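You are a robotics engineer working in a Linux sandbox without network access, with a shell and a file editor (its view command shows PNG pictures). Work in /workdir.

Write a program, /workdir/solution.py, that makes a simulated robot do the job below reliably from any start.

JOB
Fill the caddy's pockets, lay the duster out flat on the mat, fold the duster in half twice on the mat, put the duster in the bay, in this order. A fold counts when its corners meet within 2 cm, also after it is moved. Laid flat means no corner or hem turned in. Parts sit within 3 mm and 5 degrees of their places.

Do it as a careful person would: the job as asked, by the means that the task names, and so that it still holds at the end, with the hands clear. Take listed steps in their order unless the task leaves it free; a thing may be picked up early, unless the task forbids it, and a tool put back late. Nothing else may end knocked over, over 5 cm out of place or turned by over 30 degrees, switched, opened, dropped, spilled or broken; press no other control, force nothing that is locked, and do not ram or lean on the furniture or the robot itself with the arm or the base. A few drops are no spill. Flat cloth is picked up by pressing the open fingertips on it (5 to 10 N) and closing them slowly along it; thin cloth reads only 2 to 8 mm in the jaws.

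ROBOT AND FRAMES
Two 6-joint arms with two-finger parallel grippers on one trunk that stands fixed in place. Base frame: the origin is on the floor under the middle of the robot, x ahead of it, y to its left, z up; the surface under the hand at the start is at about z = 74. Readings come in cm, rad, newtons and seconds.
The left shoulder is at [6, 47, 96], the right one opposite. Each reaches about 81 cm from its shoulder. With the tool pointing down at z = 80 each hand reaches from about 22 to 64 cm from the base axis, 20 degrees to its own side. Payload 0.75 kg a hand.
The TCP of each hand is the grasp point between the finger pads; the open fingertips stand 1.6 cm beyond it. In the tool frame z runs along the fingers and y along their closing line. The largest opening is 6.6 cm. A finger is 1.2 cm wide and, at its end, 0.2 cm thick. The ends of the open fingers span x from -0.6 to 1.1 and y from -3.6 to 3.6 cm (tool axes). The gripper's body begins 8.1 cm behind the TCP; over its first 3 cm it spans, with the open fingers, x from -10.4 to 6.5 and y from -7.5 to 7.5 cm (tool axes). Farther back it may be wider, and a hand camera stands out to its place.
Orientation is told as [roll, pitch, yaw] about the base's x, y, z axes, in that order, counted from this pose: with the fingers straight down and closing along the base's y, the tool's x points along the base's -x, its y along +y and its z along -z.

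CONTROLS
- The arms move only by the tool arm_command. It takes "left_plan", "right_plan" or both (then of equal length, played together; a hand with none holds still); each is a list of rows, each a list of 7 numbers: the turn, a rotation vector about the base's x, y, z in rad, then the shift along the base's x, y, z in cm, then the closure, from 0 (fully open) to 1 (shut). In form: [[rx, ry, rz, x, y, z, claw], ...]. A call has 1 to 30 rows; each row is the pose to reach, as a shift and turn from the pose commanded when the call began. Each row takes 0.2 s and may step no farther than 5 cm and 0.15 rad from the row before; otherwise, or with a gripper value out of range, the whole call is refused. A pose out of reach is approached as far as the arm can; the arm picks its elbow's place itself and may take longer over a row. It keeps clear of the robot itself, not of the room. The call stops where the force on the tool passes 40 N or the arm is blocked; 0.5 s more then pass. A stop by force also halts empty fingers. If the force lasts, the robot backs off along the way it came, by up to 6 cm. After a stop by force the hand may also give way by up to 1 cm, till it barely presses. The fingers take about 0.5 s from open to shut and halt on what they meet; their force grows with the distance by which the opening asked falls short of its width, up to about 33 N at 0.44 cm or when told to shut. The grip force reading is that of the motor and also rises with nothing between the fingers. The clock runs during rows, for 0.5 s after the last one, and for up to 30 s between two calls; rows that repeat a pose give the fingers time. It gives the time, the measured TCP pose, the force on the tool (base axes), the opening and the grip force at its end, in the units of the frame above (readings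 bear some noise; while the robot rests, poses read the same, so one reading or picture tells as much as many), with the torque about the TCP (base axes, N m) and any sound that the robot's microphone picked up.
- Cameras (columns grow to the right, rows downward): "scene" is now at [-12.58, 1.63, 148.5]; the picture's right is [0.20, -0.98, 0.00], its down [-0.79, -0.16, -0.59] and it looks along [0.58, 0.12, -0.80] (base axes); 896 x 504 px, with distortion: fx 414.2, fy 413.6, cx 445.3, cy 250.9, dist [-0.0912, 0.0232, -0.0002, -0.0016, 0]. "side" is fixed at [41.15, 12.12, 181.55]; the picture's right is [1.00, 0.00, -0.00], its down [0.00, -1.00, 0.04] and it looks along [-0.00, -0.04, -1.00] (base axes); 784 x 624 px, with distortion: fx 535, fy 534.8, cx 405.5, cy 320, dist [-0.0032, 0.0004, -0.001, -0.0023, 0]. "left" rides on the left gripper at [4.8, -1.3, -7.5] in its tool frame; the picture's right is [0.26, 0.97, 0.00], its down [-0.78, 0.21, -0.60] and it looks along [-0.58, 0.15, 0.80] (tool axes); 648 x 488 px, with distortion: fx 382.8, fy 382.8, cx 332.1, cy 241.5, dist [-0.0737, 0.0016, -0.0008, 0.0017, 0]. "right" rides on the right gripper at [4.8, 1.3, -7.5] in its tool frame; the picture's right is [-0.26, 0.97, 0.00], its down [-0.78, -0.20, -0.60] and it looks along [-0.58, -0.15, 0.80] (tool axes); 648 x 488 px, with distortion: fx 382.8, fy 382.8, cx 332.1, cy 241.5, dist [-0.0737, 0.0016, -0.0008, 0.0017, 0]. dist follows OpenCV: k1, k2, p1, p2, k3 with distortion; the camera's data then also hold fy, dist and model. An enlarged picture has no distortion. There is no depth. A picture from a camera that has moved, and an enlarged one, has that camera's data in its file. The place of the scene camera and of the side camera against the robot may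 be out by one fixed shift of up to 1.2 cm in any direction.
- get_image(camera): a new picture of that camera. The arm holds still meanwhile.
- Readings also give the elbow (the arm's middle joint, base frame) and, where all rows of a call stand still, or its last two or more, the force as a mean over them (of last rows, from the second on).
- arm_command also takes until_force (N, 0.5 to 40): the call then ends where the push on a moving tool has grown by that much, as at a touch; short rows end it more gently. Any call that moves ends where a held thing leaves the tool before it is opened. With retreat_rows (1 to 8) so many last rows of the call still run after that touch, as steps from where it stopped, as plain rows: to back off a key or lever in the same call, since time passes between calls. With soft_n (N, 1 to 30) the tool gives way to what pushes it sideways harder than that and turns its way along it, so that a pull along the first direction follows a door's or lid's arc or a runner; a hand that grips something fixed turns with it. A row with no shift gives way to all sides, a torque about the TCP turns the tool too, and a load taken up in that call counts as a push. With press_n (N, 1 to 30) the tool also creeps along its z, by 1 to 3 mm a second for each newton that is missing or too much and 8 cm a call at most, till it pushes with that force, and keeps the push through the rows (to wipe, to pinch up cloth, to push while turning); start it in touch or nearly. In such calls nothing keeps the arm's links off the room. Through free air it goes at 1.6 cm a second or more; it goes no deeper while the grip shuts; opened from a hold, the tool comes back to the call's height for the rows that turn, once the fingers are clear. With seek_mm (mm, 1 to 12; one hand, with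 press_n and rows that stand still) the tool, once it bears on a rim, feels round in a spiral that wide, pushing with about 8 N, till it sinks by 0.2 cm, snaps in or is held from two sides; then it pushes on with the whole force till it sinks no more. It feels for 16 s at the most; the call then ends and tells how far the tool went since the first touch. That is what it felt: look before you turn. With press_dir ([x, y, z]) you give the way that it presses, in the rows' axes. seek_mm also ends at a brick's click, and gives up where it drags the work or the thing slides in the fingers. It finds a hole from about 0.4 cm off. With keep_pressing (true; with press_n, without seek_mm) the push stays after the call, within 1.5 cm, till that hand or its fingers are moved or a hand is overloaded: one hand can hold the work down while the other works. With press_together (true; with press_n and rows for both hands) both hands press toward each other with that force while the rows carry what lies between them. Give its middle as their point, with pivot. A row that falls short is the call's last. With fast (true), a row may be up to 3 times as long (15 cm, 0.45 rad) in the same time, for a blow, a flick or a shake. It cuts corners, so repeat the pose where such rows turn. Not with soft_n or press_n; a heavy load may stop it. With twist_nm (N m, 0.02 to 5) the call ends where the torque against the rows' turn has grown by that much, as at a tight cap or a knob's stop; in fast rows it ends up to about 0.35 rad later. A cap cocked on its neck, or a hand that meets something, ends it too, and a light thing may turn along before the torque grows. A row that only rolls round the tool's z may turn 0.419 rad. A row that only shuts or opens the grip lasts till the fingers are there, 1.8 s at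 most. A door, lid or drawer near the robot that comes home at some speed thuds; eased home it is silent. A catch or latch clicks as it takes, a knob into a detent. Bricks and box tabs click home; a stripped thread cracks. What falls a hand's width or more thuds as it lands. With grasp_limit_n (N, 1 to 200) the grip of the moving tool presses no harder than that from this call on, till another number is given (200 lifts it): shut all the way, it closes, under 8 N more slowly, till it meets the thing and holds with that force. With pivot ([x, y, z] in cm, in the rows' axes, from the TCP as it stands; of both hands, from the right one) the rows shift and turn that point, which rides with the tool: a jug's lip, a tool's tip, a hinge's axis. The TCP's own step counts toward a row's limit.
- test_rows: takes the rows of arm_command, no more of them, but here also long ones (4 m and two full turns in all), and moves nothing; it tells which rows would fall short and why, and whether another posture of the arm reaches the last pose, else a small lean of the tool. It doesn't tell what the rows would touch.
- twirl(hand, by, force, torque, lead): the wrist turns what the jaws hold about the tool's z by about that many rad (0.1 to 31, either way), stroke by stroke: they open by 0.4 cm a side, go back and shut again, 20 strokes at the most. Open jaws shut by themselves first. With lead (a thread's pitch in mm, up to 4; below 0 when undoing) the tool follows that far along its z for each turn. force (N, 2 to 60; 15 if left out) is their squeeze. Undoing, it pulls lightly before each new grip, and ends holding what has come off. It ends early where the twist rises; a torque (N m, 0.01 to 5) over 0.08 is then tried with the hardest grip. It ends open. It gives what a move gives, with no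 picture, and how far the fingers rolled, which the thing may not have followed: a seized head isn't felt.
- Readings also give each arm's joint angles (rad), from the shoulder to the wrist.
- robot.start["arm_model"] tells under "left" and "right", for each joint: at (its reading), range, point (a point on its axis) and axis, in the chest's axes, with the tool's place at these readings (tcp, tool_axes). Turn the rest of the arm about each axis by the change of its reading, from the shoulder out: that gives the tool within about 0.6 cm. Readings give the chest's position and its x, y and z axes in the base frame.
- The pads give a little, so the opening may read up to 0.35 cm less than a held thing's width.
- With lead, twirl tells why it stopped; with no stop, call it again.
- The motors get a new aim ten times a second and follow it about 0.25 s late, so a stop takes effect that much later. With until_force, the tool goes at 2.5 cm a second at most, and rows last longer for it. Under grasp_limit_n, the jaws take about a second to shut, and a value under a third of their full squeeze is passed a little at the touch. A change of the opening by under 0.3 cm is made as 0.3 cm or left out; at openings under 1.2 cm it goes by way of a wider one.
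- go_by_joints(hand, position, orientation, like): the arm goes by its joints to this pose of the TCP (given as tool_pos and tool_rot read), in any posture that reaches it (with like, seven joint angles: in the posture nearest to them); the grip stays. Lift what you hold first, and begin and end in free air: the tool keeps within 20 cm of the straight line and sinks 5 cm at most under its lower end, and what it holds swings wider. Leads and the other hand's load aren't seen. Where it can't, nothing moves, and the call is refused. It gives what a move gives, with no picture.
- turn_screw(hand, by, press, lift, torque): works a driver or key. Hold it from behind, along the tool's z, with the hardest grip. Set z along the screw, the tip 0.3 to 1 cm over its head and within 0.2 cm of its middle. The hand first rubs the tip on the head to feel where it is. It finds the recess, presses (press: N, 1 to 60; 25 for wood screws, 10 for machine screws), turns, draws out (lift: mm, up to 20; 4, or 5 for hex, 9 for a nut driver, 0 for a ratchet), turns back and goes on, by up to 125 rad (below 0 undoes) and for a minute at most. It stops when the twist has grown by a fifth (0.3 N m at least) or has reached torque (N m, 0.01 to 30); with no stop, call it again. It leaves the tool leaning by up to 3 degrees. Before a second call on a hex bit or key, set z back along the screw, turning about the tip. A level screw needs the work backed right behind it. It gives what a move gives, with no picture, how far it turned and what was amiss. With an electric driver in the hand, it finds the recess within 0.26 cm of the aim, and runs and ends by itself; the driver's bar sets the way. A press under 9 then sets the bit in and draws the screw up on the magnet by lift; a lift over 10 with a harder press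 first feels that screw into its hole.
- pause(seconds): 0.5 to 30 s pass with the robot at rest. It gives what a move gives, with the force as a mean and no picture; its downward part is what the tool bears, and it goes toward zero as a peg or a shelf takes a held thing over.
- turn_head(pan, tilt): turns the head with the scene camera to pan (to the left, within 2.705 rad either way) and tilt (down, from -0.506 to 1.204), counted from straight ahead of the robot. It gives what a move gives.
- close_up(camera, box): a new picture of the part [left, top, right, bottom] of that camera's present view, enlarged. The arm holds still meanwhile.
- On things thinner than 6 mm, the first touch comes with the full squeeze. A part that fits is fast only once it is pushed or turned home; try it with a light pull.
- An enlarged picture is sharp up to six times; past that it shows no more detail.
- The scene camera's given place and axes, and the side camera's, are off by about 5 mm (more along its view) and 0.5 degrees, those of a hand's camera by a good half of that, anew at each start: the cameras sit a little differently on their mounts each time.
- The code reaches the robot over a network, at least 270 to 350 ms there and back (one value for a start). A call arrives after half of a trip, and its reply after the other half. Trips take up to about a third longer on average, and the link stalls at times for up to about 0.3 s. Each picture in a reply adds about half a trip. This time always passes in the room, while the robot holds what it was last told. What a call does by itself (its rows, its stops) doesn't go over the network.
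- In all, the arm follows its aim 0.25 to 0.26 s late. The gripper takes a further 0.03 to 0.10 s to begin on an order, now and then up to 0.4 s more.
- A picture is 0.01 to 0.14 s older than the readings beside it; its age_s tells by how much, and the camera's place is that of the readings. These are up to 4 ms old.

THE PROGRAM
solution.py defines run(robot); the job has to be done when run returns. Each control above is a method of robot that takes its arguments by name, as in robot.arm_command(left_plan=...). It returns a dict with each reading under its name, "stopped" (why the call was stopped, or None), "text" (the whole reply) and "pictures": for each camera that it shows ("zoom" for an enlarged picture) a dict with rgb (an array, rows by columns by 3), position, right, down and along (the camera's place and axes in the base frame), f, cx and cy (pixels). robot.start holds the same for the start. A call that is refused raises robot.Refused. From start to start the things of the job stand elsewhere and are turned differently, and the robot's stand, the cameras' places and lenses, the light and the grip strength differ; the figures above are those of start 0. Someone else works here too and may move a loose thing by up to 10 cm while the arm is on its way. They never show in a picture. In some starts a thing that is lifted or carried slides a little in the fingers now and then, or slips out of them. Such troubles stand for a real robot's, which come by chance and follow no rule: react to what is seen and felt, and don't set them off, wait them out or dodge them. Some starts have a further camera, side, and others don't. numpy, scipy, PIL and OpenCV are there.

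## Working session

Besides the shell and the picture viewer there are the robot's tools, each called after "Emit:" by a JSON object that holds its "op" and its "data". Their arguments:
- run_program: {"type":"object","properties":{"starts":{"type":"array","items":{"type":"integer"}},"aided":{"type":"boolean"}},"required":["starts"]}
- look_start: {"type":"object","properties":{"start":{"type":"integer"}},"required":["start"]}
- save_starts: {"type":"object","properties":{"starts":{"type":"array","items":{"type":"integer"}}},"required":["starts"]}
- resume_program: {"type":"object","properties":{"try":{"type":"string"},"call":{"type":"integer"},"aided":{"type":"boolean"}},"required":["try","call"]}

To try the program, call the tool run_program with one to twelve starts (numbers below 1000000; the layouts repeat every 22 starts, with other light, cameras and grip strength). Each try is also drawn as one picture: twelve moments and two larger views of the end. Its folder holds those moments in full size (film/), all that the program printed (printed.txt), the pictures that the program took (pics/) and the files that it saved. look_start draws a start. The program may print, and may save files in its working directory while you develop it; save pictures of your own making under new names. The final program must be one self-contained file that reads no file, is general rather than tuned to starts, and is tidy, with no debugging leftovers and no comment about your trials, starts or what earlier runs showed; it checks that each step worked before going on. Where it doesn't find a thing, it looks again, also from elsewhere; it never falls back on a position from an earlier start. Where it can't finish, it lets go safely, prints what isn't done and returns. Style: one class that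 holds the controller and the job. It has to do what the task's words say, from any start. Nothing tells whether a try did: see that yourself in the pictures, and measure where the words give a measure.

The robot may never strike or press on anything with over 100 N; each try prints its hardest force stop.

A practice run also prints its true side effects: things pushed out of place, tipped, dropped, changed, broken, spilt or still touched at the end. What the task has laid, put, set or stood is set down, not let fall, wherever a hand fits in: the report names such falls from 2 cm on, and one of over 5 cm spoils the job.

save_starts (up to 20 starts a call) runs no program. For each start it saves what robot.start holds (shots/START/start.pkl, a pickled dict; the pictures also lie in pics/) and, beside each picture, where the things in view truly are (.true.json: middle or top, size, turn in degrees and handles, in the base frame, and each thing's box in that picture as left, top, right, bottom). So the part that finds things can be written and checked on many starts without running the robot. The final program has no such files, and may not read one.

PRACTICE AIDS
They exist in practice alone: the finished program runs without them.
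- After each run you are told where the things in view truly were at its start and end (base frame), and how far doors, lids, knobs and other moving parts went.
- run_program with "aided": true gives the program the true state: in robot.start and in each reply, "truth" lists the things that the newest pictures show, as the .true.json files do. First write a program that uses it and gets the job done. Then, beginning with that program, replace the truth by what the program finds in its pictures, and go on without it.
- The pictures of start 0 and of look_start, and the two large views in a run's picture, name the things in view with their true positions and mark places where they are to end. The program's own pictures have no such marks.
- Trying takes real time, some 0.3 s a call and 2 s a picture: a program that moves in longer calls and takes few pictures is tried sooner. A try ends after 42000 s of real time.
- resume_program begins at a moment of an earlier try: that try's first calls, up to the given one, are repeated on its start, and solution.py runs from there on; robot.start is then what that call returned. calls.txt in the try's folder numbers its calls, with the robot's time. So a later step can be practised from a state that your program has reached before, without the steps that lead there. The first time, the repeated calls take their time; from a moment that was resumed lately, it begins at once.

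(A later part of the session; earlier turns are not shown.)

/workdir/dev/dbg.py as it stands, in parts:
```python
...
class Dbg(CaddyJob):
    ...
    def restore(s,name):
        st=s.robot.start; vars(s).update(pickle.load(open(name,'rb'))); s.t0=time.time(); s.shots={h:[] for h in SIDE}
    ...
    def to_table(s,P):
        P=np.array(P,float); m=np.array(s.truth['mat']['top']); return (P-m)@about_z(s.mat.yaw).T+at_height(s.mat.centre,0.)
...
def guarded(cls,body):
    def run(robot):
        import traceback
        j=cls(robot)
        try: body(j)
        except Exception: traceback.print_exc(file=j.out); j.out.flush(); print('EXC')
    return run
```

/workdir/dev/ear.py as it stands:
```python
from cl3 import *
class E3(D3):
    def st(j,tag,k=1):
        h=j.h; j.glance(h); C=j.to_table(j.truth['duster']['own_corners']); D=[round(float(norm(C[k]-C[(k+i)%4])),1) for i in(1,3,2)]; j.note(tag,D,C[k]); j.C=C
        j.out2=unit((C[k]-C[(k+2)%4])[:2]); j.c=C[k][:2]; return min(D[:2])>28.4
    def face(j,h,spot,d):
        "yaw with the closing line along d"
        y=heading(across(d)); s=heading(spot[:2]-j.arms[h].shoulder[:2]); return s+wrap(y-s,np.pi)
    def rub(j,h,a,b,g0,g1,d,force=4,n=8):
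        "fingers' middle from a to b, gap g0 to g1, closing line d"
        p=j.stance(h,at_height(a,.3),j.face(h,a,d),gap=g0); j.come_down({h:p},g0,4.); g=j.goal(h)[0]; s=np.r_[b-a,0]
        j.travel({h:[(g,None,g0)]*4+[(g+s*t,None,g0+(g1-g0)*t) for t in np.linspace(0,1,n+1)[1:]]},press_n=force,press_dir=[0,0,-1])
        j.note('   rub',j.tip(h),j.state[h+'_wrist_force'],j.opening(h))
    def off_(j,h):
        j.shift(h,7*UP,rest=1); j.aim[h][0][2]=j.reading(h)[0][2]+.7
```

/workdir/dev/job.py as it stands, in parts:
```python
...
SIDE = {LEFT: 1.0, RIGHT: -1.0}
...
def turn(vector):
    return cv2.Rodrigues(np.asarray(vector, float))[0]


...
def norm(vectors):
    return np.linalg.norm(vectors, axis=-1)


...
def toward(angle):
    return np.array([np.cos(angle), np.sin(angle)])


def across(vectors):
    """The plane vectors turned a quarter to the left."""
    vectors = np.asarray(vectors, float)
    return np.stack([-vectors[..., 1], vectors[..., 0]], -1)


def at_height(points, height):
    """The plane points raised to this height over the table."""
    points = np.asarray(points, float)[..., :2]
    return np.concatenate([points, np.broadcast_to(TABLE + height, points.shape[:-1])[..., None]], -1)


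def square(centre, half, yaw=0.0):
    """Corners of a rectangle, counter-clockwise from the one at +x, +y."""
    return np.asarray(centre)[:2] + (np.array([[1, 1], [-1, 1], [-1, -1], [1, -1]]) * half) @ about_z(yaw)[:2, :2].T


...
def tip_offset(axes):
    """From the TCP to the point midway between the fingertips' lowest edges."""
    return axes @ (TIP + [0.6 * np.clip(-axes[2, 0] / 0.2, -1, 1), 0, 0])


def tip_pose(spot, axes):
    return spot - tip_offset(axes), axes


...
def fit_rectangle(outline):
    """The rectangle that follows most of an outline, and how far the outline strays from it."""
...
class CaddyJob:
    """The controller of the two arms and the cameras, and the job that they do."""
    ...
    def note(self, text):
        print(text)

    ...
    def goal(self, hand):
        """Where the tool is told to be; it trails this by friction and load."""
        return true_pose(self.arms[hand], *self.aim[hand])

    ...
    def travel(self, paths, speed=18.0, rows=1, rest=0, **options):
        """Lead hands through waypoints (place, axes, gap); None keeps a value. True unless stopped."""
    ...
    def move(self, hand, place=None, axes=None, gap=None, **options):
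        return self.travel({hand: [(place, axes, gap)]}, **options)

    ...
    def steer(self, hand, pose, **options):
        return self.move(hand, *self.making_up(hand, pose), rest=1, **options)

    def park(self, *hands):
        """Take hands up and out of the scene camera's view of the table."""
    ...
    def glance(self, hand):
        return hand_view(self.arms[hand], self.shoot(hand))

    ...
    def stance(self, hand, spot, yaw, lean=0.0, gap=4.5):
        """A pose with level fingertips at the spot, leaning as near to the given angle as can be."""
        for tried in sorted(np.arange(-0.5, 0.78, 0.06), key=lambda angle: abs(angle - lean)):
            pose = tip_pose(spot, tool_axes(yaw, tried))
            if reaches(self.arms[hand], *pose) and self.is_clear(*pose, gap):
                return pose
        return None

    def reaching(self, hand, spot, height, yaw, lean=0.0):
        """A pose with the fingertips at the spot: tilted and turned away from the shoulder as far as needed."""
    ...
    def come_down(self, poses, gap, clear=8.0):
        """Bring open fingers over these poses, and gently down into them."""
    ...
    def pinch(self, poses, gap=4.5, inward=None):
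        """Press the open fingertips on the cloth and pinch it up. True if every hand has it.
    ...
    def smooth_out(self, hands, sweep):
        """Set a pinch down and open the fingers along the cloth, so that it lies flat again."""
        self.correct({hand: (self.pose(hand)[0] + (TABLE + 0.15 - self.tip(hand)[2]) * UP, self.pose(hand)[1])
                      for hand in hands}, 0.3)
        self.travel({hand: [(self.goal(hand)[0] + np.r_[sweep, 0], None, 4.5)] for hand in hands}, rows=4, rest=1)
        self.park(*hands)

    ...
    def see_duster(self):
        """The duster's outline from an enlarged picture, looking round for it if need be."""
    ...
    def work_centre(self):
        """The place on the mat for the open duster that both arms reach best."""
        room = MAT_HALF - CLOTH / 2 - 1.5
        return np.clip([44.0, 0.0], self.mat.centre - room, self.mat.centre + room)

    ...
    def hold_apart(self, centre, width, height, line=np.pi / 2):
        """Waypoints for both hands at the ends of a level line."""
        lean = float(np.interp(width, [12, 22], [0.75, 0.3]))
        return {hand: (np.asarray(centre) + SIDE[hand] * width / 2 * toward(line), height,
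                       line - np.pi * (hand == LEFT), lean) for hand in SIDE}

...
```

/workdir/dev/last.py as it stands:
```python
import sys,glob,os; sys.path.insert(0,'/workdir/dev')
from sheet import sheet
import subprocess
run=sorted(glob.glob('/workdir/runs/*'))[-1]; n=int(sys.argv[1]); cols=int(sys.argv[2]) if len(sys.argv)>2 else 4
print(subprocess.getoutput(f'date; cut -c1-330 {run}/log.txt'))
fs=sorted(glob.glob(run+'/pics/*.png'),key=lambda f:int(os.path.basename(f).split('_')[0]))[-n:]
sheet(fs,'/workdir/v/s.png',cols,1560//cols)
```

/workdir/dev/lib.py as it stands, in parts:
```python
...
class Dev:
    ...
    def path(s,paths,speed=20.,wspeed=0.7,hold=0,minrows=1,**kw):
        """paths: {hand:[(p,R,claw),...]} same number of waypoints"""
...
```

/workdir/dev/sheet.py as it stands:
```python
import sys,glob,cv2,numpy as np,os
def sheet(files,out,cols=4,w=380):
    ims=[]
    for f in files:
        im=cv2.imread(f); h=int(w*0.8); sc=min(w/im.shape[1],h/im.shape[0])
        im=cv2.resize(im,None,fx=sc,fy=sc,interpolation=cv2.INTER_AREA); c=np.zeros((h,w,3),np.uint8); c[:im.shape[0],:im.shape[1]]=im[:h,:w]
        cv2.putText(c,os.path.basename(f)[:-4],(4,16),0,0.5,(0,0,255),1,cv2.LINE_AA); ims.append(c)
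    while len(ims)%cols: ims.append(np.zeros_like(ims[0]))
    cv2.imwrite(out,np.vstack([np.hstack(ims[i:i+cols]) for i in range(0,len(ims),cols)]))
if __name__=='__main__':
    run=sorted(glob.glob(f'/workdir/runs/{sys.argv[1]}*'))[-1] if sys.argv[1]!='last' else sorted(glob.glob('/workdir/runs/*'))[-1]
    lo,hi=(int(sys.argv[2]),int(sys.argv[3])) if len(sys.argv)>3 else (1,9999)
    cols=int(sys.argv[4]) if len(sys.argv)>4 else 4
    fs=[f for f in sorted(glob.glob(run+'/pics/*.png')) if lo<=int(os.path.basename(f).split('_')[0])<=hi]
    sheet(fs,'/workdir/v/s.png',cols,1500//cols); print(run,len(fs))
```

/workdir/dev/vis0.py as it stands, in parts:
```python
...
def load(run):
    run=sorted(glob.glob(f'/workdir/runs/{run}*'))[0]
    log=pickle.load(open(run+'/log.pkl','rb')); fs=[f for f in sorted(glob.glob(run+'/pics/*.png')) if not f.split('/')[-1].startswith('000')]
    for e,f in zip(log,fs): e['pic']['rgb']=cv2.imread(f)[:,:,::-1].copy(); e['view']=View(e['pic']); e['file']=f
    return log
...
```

View /workdir/v/s.png

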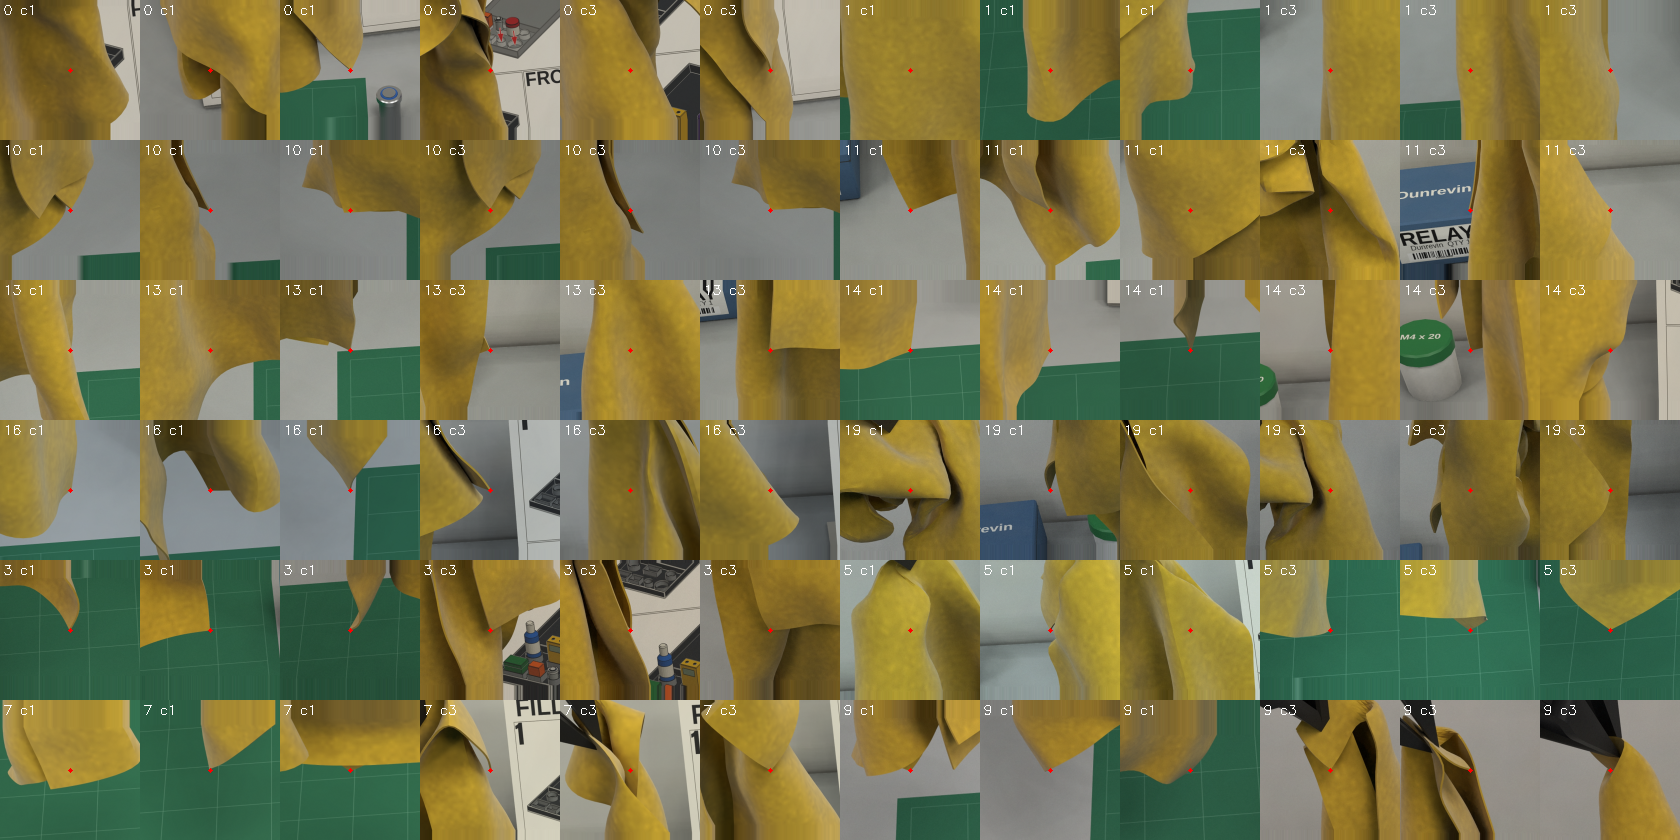

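```bash
cd /workdir; cat > solution.py <<'E'
import sys; sys.path.insert(0,'/workdir/dev')
from ear import *
def body(j):
    j.restore('/workdir/runs/023_start11/s52.pkl'); j.state=j.robot.start; j.plan={}; j.log=[]; h=j.h=R_
    d=j.see_duster(); j.tag='ear'; C=j.dus(); r=fit_rectangle(d.outline); k=r.blunt.argmax(); o=toward(r.yaw+(k+.5)*np.pi/2); a=r.centre+(CLOTH/2**.5-7.6)*o; yaw=j.face(h,a,o)
    def st(t):
        j.glance(h); C=j.to_table(j.truth['duster']['own_corners']); tp=j.tip(h); j.note(t,'at %.1f'%((a-tp[:2])@o),'tipz %.1f'%(tp[2]-74),'out %.1f'%((C[1]-tp)[:2]@o),'z %.1f'%(C[1][2]-74),'dist %.1f'%norm(C[1]-tp))
    g=j.stance(h,at_height(a,.3),yaw); j.pinch({h:g}); st('pinched')
    for s,z,roll in((-1,5.,.3),(-2,4.,.7),(0,3.2,.7),(2,2.5,.7),(4,1.8,.7),(6,1.1,.7),(8,1.,.6),(10,2.,.3),(12,3.,0),(14,3.5,-.25),(15,2.5,-.25),(15,9,0),(0,9,0),(1,5,0),(5,2,0)):
        j.steer(h,tip_pose(at_height(a-s*o,z),turn(roll*np.r_[-across(o),0])@g[1]),speed=8); st('drag %.1f'%roll)
    j.smooth_out([h],0*o); j.see_duster(); j.log[-1]['tag']='ear'; j.dus()
run=guarded(E3,body)
E
```

```text
(no output)
```

Emit:
{"op": "resume_program", "data": {"try": "023_start11", "call": 52, "aided": true}}

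```text
start 11: the program ran to its end; ended at 184 s after 42 calls; force stops 0; side effects: none; picture: runs/040_start11/film.png
truly, at the start (base frame, cm): lens cleaner bottle middle [52.9, -33.0, 78.8], turned -82.0 degrees; pocket line tester middle [62.5, -37.3, 77.4], turned 138.0 degrees; pocket torch middle [45.5, -42.7, 77.8], turned -114.0 degrees; fuse case middle [38.9, -41.5, 75.8], turned -76.0 degrees; spare lock relay middle [36.7, -32.0, 75.9], turned -160.0 degrees; spare push switch middle [51.2, -42.2, 75.8], turned -40.0 degrees; small screw pot middle [28.0, -35.2, 76.0], turned -100.0 degrees; duster middle [40.7, 12.4, 75.7], its own corners [[41.3, 20.7, 74.1], [41.4, 12.7, 74.1], [39.2, -1.1, 74.1], [45.5, 12.8, 78.3]], 23% lying open; mat top [44.6, -11.0, 74.0], turned -90.0 degrees; bay top [50.6, -57.5, 74.4], turned -90.0 degrees; service caddy middle [43.8, -57.5, 75.2], turned -90.0 degrees
truly, at the end (base frame, cm): lens cleaner bottle middle [53.0, -33.0, 78.8], turned -74.0 degrees; pocket line tester middle [62.5, -37.3, 77.4], turned 138.0 degrees; pocket torch middle [45.5, -42.7, 77.8], turned -114.0 degrees; fuse case middle [38.9, -41.5, 75.8], turned -76.0 degrees; spare lock relay middle [36.7, -32.0, 75.9], turned -160.0 degrees; spare push switch middle [51.2, -42.2, 75.8], turned -40.0 degrees; small screw pot middle [28.0, -35.2, 76.0], turned -100.0 degrees; duster middle [44.8, -10.6, 74.4], its own corners [[60.4, 2.3, 74.1], [51.0, -16.3, 74.1], [32.0, -26.6, 74.5], [31.0, 2.9, 74.1]], 80% lying open; mat top [44.6, -11.0, 74.0], turned -90.0 degrees; bay top [50.6, -57.5, 74.4], turned -90.0 degrees; service caddy middle [43.8, -57.5, 75.2], turned -90.0 degrees
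```

```bash
cd /workdir; cut -c1-200 runs/040*/log.txt
```

```text
[53|p1|t128|r2] LOOK 1.00 at [-2.46  2.99] [29.36 29.44] 1 [0.56 0.15 0.27 2.58] 1.64 true 0.97 top 1.4 [26.6, 27.4, 29.1, 29.4, 41.4, 38.0]
[53|p1|t128|r2] duster  [[56.7, 6.5, 74.1], [54.6, -20.0, 74.1], [27.3, -22.6, 74.6], [27.3, 6.5, 74.1]] open 0.97 top 75.4
[56|p1|t136|r19]   at r e=[ 0.02 -0.21 -0.2 ] lean=-1 F=1.9
[58|p1|t142|r54]   up r [ 52.05 -17.4   74.72] o=0.19 g=33.3
[59|p2|t142|r57] pinched at 0.0 tipz 0.7 out 1.9 z 0.1 dist 2.1
[61|p3|t144|r71] drag 0.3 at -1.0 tipz 5.3 out 0.9 z 3.1 dist 2.7
[63|p4|t147|r86] drag 0.7 at -2.0 tipz 5.7 out 1.2 z 4.0 dist 2.6
[65|p5|t149|r101] drag 0.7 at -0.2 tipz 3.1 out 1.3 z 1.5 dist 2.5
[67|p6|t150|r115] drag 0.7 at 2.1 tipz 2.4 out 1.4 z 0.9 dist 2.5
[69|p7|t152|r131] drag 0.7 at 4.1 tipz 1.7 out 1.7 z 0.3 dist 2.5
[71|p8|t154|r151] drag 0.7 at 5.9 tipz 1.1 out 1.8 z 0.3 dist 2.3
[73|p9|t156|r168] drag 0.6 at 7.5 tipz 0.3 out 2.4 z 0.2 dist 2.6
[75|p10|t158|r187] drag 0.3 at 10.6 tipz 1.5 out 1.9 z 0.2 dist 2.5
[77|p11|t160|r205] drag 0.0 at 12.0 tipz 3.1 out 1.2 z 0.9 dist 2.8
[79|p12|t162|r222] drag -0.2 at 14.0 tipz 3.8 out 0.8 z 1.6 dist 2.7
[81|p13|t164|r240] drag -0.2 at 14.9 tipz 3.7 out 0.9 z 1.6 dist 2.6
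[83|p14|t166|r263] drag 0.0 at 15.0 tipz 7.1 out 1.2 z 4.9 dist 2.8
[85|p15|t169|r290] drag 0.0 at 0.3 tipz 10.4 out 1.0 z 8.1 dist 3.0
[87|p16|t172|r310] drag 0.0 at 0.8 tipz 5.5 out 1.0 z 3.3 dist 2.8
[89|p17|t174|r329] drag 0.0 at 5.1 tipz 2.1 out 2.1 z 1.1 dist 2.5
[89|p17|t174|r329]   down r [ 48.87 -13.4   76.07] o=0.19
[94|p18|t184|r387] LOOK 0.80 at [ 1.13 -0.01] [28.77 28.15] 2 [ 1.18  0.11  1.26 14.91] 8.16 true 0.8 top 3.1 [20.8, 21.6, 29.5, 29.4, 40.5, 27.7]
[94|p18|t184|r387] duster  [[60.4, 2.3, 74.1], [51.0, -16.3, 74.1], [32.0, -26.6, 74.5], [31.0, 2.9, 74.1]] open 0.8 top 77.1
```

```bash
cd /workdir; ls runs/031_start11/*.pkl; tail -5 runs/031_start11/log.txt | cut -c1-200; cat > solution.py <<'E'
import sys; sys.path.insert(0,'/workdir/dev')
from ear import *
def body(j):
    j.restore('/workdir/runs/031_start11/flip.pkl'); j.state=j.robot.start; j.plan={}; j.log=[]
    d=j.see_duster(); j.tag='ear'; C=j.dus(); r=fit_rectangle(d.outline); k=norm(r.corners-C[1][:2]).argmin(); o=toward(r.yaw+(k+.5)*np.pi/2); c=r.centre+CLOTH/2**.5*o
    h=j.h=L if c[1]>0 else R_; a=c-4.7*o; yaw=j.face(h,a,o)
    def st(t):
        j.glance(h); C=j.to_table(j.truth['duster']['own_corners']); tp=j.tip(h); j.note(t,'at %.1f'%((tp[:2]-c)@o),'tipz %.1f'%(tp[2]-74),'corner %.1f'%((C[1][:2]-c)@o),'z %.1f'%(C[1][2]-74),'diag %.1f'%norm((C[1]-C[3])[:2]))
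    g=j.stance(h,at_height(a,.8),yaw); j.come_down({h:g},0.); st('hover')
    j.move(h,j.goal(h)[0]+np.r_[.7*o,0],None,6.5,rows=6,rest=1); st('open')
    j.travel({h:[(None,None,6.5)]*8},press_n=4,press_dir=[0,0,-1]); st('press')
    j.off_(h); st('off'); j.park(h); j.see_duster(); j.log[-1]['tag']='ear'; j.dus()
run=guarded(E3,body)
E
```

```text
runs/031_start11/flip.pkl
runs/031_start11/log.pkl
runs/031_start11/s83.pkl
[73|p0|t180|r8] right [ 5.07  0.19 -1.03]
[75|p0|t186|r51] {'left': np.float64(-0.39961970827442883), 'right': np.float64(0.7038317041391622)}
[77|p0|t190|r77]   down l [56.54  4.62 80.01] o=0.19 r [ 58.14 -22.08  75.03] o=0.22
[83|p1|t200|r131] LOOK 0.84 at [ 3.99 -0.19] [25.09 28.92] 5 [0.91 0.21 1.9  0.65] 1.52 true 0.83 top 3.2 [27.5, 19.5, 27.9, 21.8, 35.9, 33.1]
[83|p1|t200|r131] duster  [[35.0, 2.0, 74.1], [39.6, -25.1, 75.7], [59.0, -24.5, 77.2], [56.8, 3.2, 74.3]] open 0.83 top 77.2
```

Emit:
{"op": "resume_program", "data": {"try": "031_start11", "call": 96, "aided": true}}

```text
start 11: the program ran to its end; ended at 243 s after 13 calls; force stops 0; side effects: none; picture: runs/041_start11/film.png
truly, at the start (base frame, cm): lens cleaner bottle middle [52.9, -33.0, 78.8], turned -82.0 degrees; pocket line tester middle [62.5, -37.3, 77.4], turned 138.0 degrees; pocket torch middle [45.5, -42.7, 77.8], turned -114.0 degrees; fuse case middle [38.9, -41.5, 75.8], turned -76.0 degrees; spare lock relay middle [36.7, -32.0, 75.9], turned -160.0 degrees; spare push switch middle [51.2, -42.2, 75.8], turned -40.0 degrees; small screw pot middle [28.0, -35.2, 76.0], turned -100.0 degrees; duster middle [40.7, 12.4, 75.7], its own corners [[41.3, 20.7, 74.1], [41.4, 12.7, 74.1], [39.2, -1.1, 74.1], [45.5, 12.8, 78.3]],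 23% lying open; mat top [44.6, -11.0, 74.0], turned -90.0 degrees; bay top [50.6, -57.5, 74.4], turned -90.0 degrees; service caddy middle [43.8, -57.5, 75.2], turned -90.0 degrees
truly, at the end (base frame, cm): lens cleaner bottle middle [53.0, -33.0, 78.8], turned -74.0 degrees; pocket line tester middle [62.5, -37.3, 77.4], turned 138.0 degrees; pocket torch middle [45.5, -42.7, 77.8], turned -114.0 degrees; fuse case middle [38.9, -41.5, 75.8], turned -76.0 degrees; spare lock relay middle [36.7, -32.0, 75.9], turned -160.0 degrees; spare push switch middle [51.2, -42.2, 75.8], turned -40.0 degrees; small screw pot middle [28.0, -35.2, 76.0], turned -100.0 degrees; duster middle [50.1, -11.3, 74.2], its own corners [[35.0, 2.0, 74.1], [39.7, -25.0, 75.7], [59.0, -24.5, 77.2], [56.8, 3.2, 74.3]], 83% lying open; mat top [44.6, -11.0, 74.0], turned -90.0 degrees; bay top [50.6, -57.5, 74.4], turned -90.0 degrees; service caddy middle [43.8, -57.5, 75.2], turned -90.0 degrees
```

```bash
cd /workdir; python3 dev/last.py 6 3
```

```text
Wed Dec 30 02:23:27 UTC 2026
[97|p1|t225|r2] LOOK 0.84 at [ 4.   -0.18] [25.09 28.92] 5 [0.99 0.17 1.89 0.8 ] 1.52 true 0.83 top 3.2 [27.5, 19.5, 27.9, 21.8, 35.9, 33.1]
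[97|p1|t225|r2] duster  [[35.0, 2.0, 74.1], [39.6, -25.1, 75.7], [59.0, -24.5, 77.2], [56.8, 3.2, 74.3]] open 0.83 top 77.2
[100|p1|t232|r15]   at r e=[0.02 0.06 0.03] lean=-1 F=1.4
[101|p2|t232|r17] hover at -4.8 tipz 0.8 corner -4.3 z 1.7 diag 33.1
[103|p3|t234|r28] open at -3.7 tipz 0.2 corner -4.4 z 1.8 diag 33.0
[105|p4|t237|r42] press at -4.1 tipz 0.0 corner -4.7 z 1.7 diag 32.8
[107|p5|t239|r50] off at -3.2 tipz 5.5 corner -4.4 z 1.7 diag 33.0
[109|p6|t243|r58] LOOK 0.83 at [ 4.01 -0.18] [25.06 28.93] 6 [1.   0.14 1.99 0.89] 1.50 true 0.83 top 3.2 [27.5, 19.4, 27.9, 21.8, 35.9, 33.0]
[109|p6|t243|r58] duster  [[35.0, 2.0, 74.1], [39.7, -25.0, 75.7], [59.0, -24.5, 77.2], [56.8, 3.2, 74.3]] open 0.83 top 77.2
```

View /workdir/v/s.png

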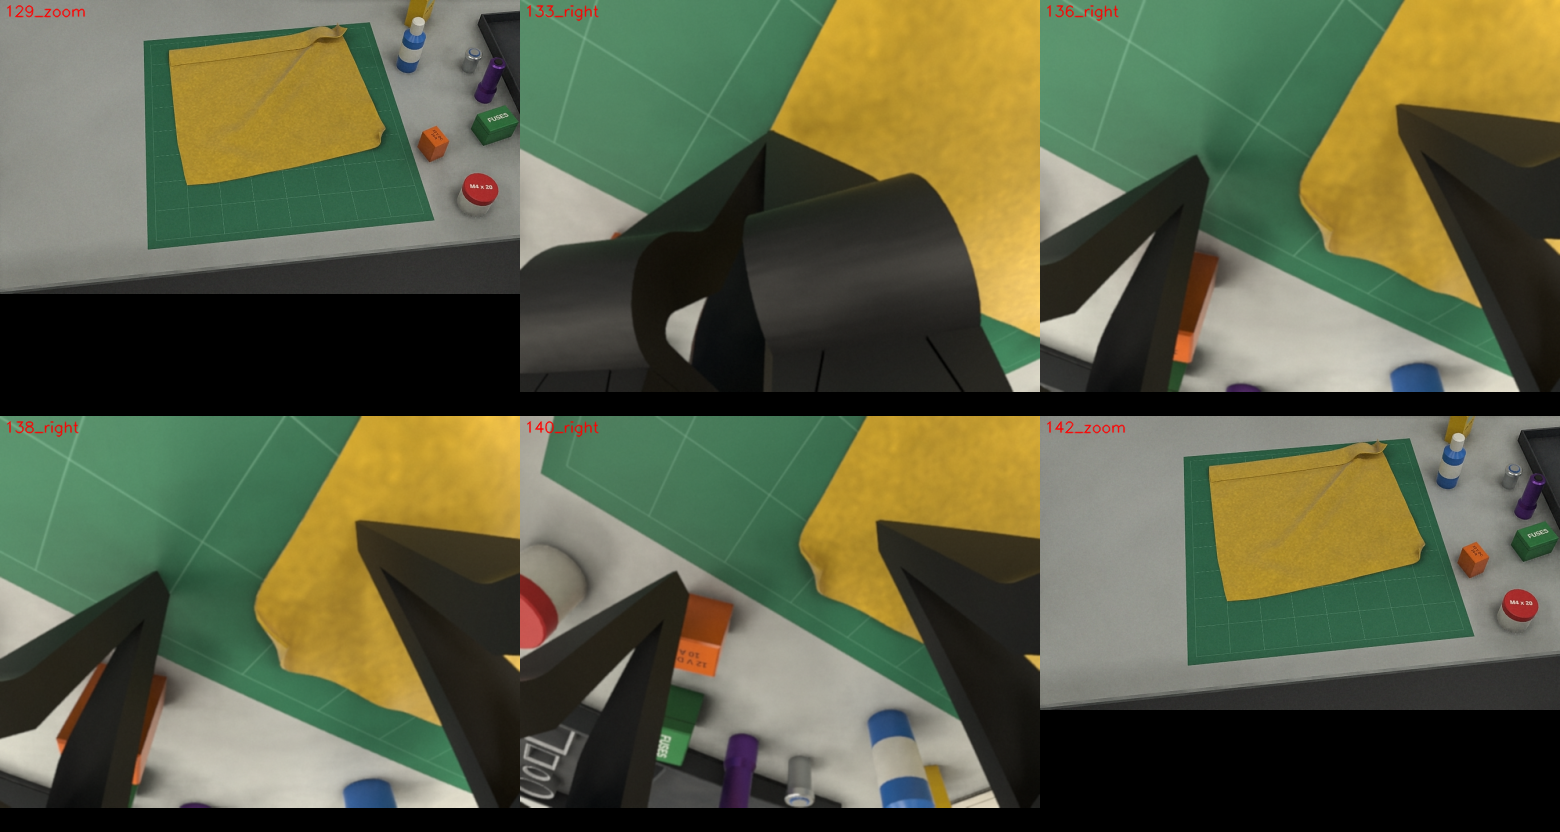

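```bash
cd /workdir; sed -i 's/c=r.centre+CLOTH\/2\*\*.5\*o/c=C[1][:2]+2.8*o/' solution.py; grep -n "2.8" solution.py
```

```text
5:    d=j.see_duster(); j.tag='ear'; C=j.dus(); r=fit_rectangle(d.outline); k=norm(r.corners-C[1][:2]).argmin(); o=toward(r.yaw+(k+.5)*np.pi/2); c=C[1][:2]+2.8*o
```

Emit:
{"op": "resume_program", "data": {"try": "031_start11", "call": 96, "aided": true}}

```text
start 11: the program ran to its end; ended at 243 s after 13 calls; force stops 0; side effects: none; picture: runs/042_start11/film.png
truly, at the start (base frame, cm): lens cleaner bottle middle [52.9, -33.0, 78.8], turned -82.0 degrees; pocket line tester middle [62.5, -37.3, 77.4], turned 138.0 degrees; pocket torch middle [45.5, -42.7, 77.8], turned -114.0 degrees; fuse case middle [38.9, -41.5, 75.8], turned -76.0 degrees; spare lock relay middle [36.7, -32.0, 75.9], turned -160.0 degrees; spare push switch middle [51.2, -42.2, 75.8], turned -40.0 degrees; small screw pot middle [28.0, -35.2, 76.0], turned -100.0 degrees; duster middle [40.7, 12.4, 75.7], its own corners [[41.3, 20.7, 74.1], [41.4, 12.7, 74.1], [39.2, -1.1, 74.1], [45.5, 12.8, 78.3]], 23% lying open; mat top [44.6, -11.0, 74.0], turned -90.0 degrees; bay top [50.6, -57.5, 74.4], turned -90.0 degrees; service caddy middle [43.8, -57.5, 75.2], turned -90.0 degrees
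truly, at the end (base frame, cm): lens cleaner bottle middle [53.0, -33.0, 78.8], turned -74.0 degrees; pocket line tester middle [62.5, -37.3, 77.4], turned 138.0 degrees; pocket torch middle [45.5, -42.7, 77.8], turned -114.0 degrees; fuse case middle [38.9, -41.5, 75.8], turned -76.0 degrees; spare lock relay middle [36.7, -32.0, 75.9], turned -160.0 degrees; spare push switch middle [51.2, -42.2, 75.8], turned -40.0 degrees; small screw pot middle [28.0, -35.2, 76.0], turned -100.0 degrees; duster middle [50.1, -11.4, 74.2], its own corners [[35.0, 2.0, 74.1], [38.9, -26.1, 75.8], [59.0, -24.5, 77.1], [56.8, 3.2, 74.3]], 84% lying open; mat top [44.6, -11.0, 74.0], turned -90.0 degrees; bay top [50.6, -57.5, 74.4], turned -90.0 degrees; service caddy middle [43.8, -57.5, 75.2], turned -90.0 degrees
```

```bash
cd /workdir; python3 dev/last.py 6 3
```

```text
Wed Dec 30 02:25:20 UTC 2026
[97|p1|t225|r2] LOOK 0.84 at [ 4.   -0.18] [25.09 28.92] 5 [0.99 0.17 1.89 0.81] 1.52 true 0.83 top 3.2 [27.5, 19.5, 27.9, 21.8, 35.9, 33.1]
[97|p1|t225|r2] duster  [[35.0, 2.0, 74.1], [39.6, -25.1, 75.7], [59.0, -24.5, 77.2], [56.8, 3.2, 74.3]] open 0.83 top 77.2
[100|p1|t232|r16]   at r e=[-0.01  0.07  0.08] lean=-1 F=1.8
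[101|p2|t232|r17] hover at -4.7 tipz 0.9 corner -2.8 z 1.7 diag 33.1
[103|p3|t234|r30] open at -3.7 tipz 0.3 corner -1.6 z 1.8 diag 34.3
[105|p4|t237|r44] press at -4.1 tipz 0.0 corner -1.6 z 1.8 diag 34.3
[107|p5|t239|r52] off at -3.1 tipz 5.5 corner -1.6 z 1.8 diag 34.3
[109|p6|t243|r60] LOOK 0.84 at [ 3.98 -0.25] [25.11 29.06] 6 [1.08 0.21 1.57 0.8 ] 1.58 true 0.84 top 3.1 [28.4, 20.2, 27.9, 21.8, 35.9, 34.4]
[109|p6|t243|r60] duster  [[35.0, 2.0, 74.1], [38.9, -26.1, 75.8], [59.0, -24.5, 77.1], [56.8, 3.2, 74.3]] open 0.84 top 77.1
```

View /workdir/v/s.png

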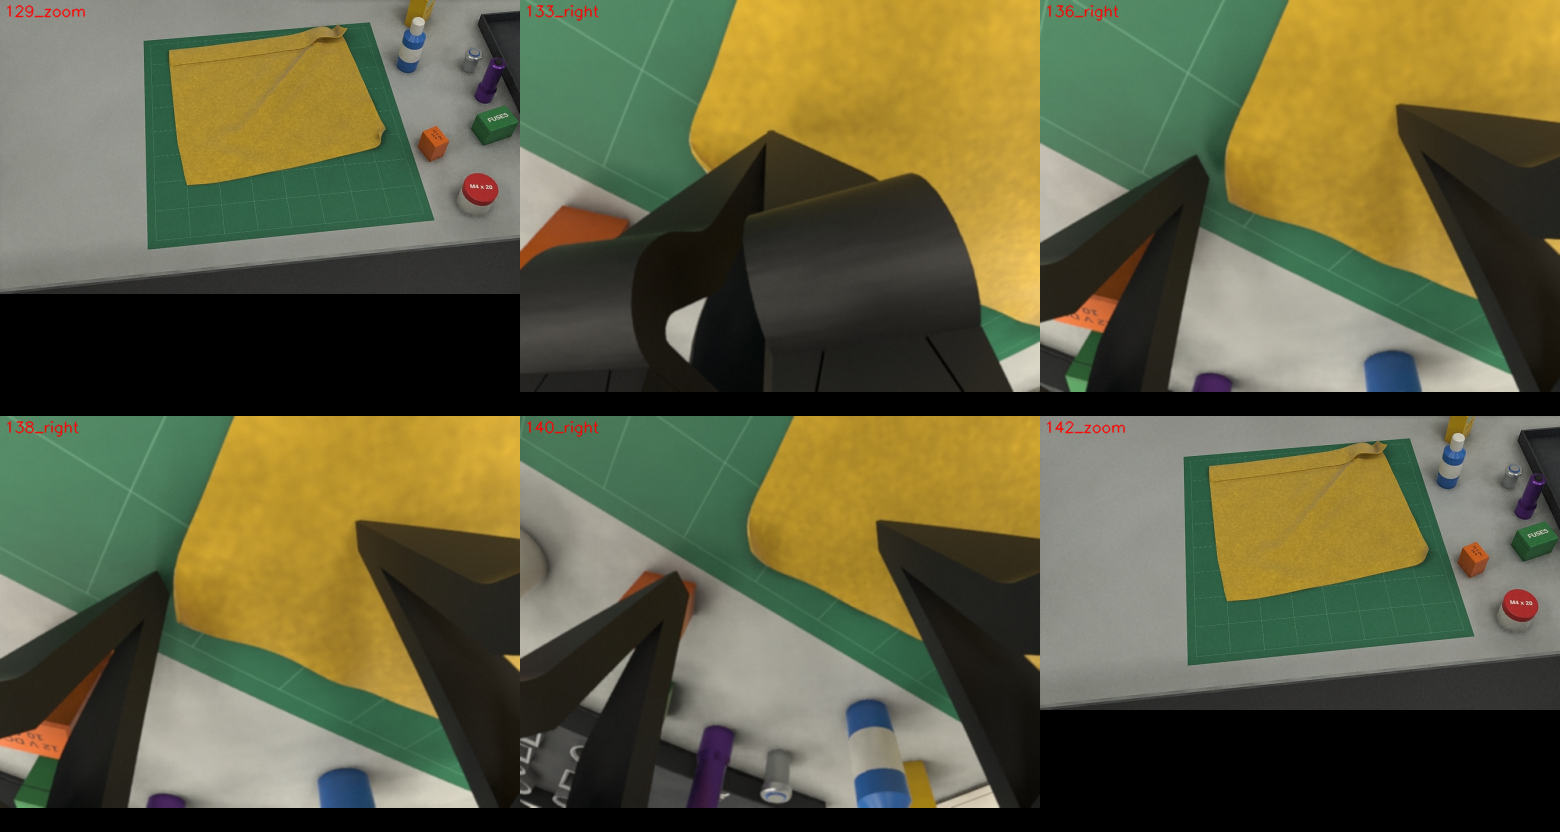

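```bash
cd /workdir; cat > dev/t27.py <<'E'
import sys; sys.path.insert(0,'/workdir/dev')
from dbg import *
class Rb: pass
def mk(n):
    r=Rb(); r.start=pickle.load(open(f'/workdir/shots/{n}/start.pkl','rb')); j=CaddyJob(r)
    j.mat,j.scene_fix,errs,_=pickle.load(open(f'/workdir/cache/{n}.pkl','rb'))
    for h in SIDE: j.arms[h].errors=errs[h]
    return j
if __name__=='__main__':
  for n in (0,1,3,7,14,9,11):
    j=mk(n); c=j.work_centre(); print(n,j.mat.centre,c)
    for h in SIDE:
        o=[]
        for k,q in enumerate(square(c,12.)):
            s=''
            for yaw in np.arange(-4,5)*np.pi/4:
                p=j.stance(h,at_height(q,.3),yaw,.3); s+=str(min(9,int(abs(np.arcsin(-p[1][2,0]))*10))) if p else '.'
            o.append(['FL','NL','NR','FR'][k]+' '+s)
        print('   ',h,o)
    for x,z in((-22,30),(-19,28),(19,28),(22,30),(10,1),(-10,1)):
        o=[]
        for h,p in j.hold_apart(c+[x,0],26,z).items():
            P=j.reaching(h,*p); o.append('%s short %.1f tilt %.0f'%(h[0],norm(P[0]+tip_offset(P[1])-at_height(p[0],z)),np.degrees(np.arccos(-P[1][2,2]))))
        print('     ',x,z,o)
E
python3 dev/t27.py
```

```text
0 [50.9  18.12] [48.55 15.77]
    left ['FL 122222211', 'NL 222222222', 'NR 222222222', 'FR ...5.....']
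    right ['FL .........', 'NL .........', 'NR 000022220', 'FR .........']
      -22 30 ['l short 0.0 tilt 17', 'r short 0.0 tilt 17']
      -19 28 ['l short 0.0 tilt 17', 'r short 0.0 tilt 17']
      19 28 ['l short 0.0 tilt 32', 'r short 0.0 tilt 79']
      22 30 ['l short 0.0 tilt 40', 'r short 3.0 tilt 78']
      10 1 ['l short 0.0 tilt 17', 'r short 0.0 tilt 50']
      -10 1 ['l short 0.0 tilt 17', 'r short 0.0 tilt 17']
1 [49.1 13.6] [46.75 11.25]
    left ['FL 012222100', 'NL 2222222.2', 'NR 222222212', 'FR ...7.....']
    right ['FL .........', 'NL .........', 'NR 202222222', 'FR .....7...']
      -22 30 ['l short 0.0 tilt 17', 'r short 0.0 tilt 17']
      -19 28 ['l short 0.0 tilt 17', 'r short 0.0 tilt 17']
      19 28 ['l short 0.0 tilt 35', 'r short 0.0 tilt 69']
      22 30 ['l short 0.0 tilt 43', 'r short 1.5 tilt 75']
      10 1 ['l short 0.0 tilt 17', 'r short 0.0 tilt 37']
      -10 1 ['l short 0.0 tilt 17', 'r short 0.0 tilt 17']
3 [50.29 14.72] [47.94 12.37]
    left ['FL 012222000', 'NL 222222222', 'NR 222222202', 'FR ...7.....']
    right ['FL .........', 'NL .........', 'NR 202222222', 'FR .....6...']
      -22 30 ['l short 0.0 tilt 17', 'r short 0.0 tilt 17']
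      -19 28 ['l short 0.0 tilt 17', 'r short 0.0 tilt 17']
      19 28 ['l short 0.0 tilt 37', 'r short 0.0 tilt 60']
      22 30 ['l short 0.0 tilt 45', 'r short 0.0 tilt 70']
      10 1 ['l short 0.0 tilt 17', 'r short 0.0 tilt 30']
      -10 1 ['l short 0.0 tilt 17', 'r short 0.0 tilt 17']
7 [50.77  7.99] [48.42  5.64]
    left ['FL 032224200', 'NL 2222222.2', 'NR 122222001', 'FR .........']
    right ['FL .........', 'NL .........', 'NR 212222222', 'FR ....75...']
      -22 30 ['l short 0.0 tilt 17', 'r short 0.0 tilt 17']
      -19 28 ['l short 0.0 tilt 17', 'r short 0.0 tilt 17']
      19 28 ['l short 0.0 tilt 40', 'r short 0.0 tilt 57']
      22 30 ['l short 0.0 tilt 48', 'r short 0.0 tilt 67']
      10 1 ['l short 0.0 tilt 17', 'r short 0.0 tilt 26']
      -10 1 ['l short 0.0 tilt 17', 'r short 0.0 tilt 17']
14 [41.34  3.73] [43.69  1.38]
    left ['FL 012222020', 'NL 222222202', 'NR ..22..22.', 'FR .........']
    right ['FL .........', 'NL .33..44..', 'NR 212222222', 'FR 121.222.1']
      -22 30 ['l short 0.0 tilt 17', 'r short 0.0 tilt 17']
      -19 28 ['l short 0.0 tilt 17', 'r short 0.0 tilt 17']
      19 28 ['l short 0.0 tilt 33', 'r short 0.0 tilt 39']
      22 30 ['l short 0.0 tilt 41', 'r short 0.0 tilt 45']
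      10 1 ['l short 0.0 tilt 17', 'r short 0.0 tilt 17']
      -10 1 ['l short 0.0 tilt 17', 'r short 0.0 tilt 17']
9 [39.68 -6.  ] [42.03 -3.65]
    left ['FL 2.222.242', 'NL 222222202', 'NR ..55..4..', 'FR .........']
    right ['FL .........', 'NL .0022222.', 'NR 212222222', 'FR 121222221']
      -22 30 ['l short 0.0 tilt 17', 'r short 0.0 tilt 17']
      -19 28 ['l short 0.0 tilt 17', 'r short 0.0 tilt 17']
      19 28 ['l short 0.0 tilt 40', 'r short 0.0 tilt 32']
      22 30 ['l short 0.0 tilt 48', 'r short 0.0 tilt 40']
      10 1 ['l short 0.0 tilt 17', 'r short 0.0 tilt 17']
      -10 1 ['l short 0.0 tilt 17', 'r short 0.0 tilt 17']
11 [ 45.48 -10.9 ] [44.   -8.55]
    left ['FL 4.635...4', 'NL 222222212', 'NR .........', 'FR .........']
    right ['FL .....6...', 'NL 211222222', 'NR 2.2222222', 'FR 222222222']
      -22 30 ['l short 0.0 tilt 17', 'r short 0.0 tilt 17']
      -19 28 ['l short 0.0 tilt 17', 'r short 0.0 tilt 17']
      19 28 ['l short 0.0 tilt 49', 'r short 0.0 tilt 28']
      22 30 ['l short 0.0 tilt 57', 'r short 0.0 tilt 35']
      10 1 ['l short 0.0 tilt 19', 'r short 0.0 tilt 17']
      -10 1 ['l short 0.0 tilt 17', 'r short 0.0 tilt 17']
```

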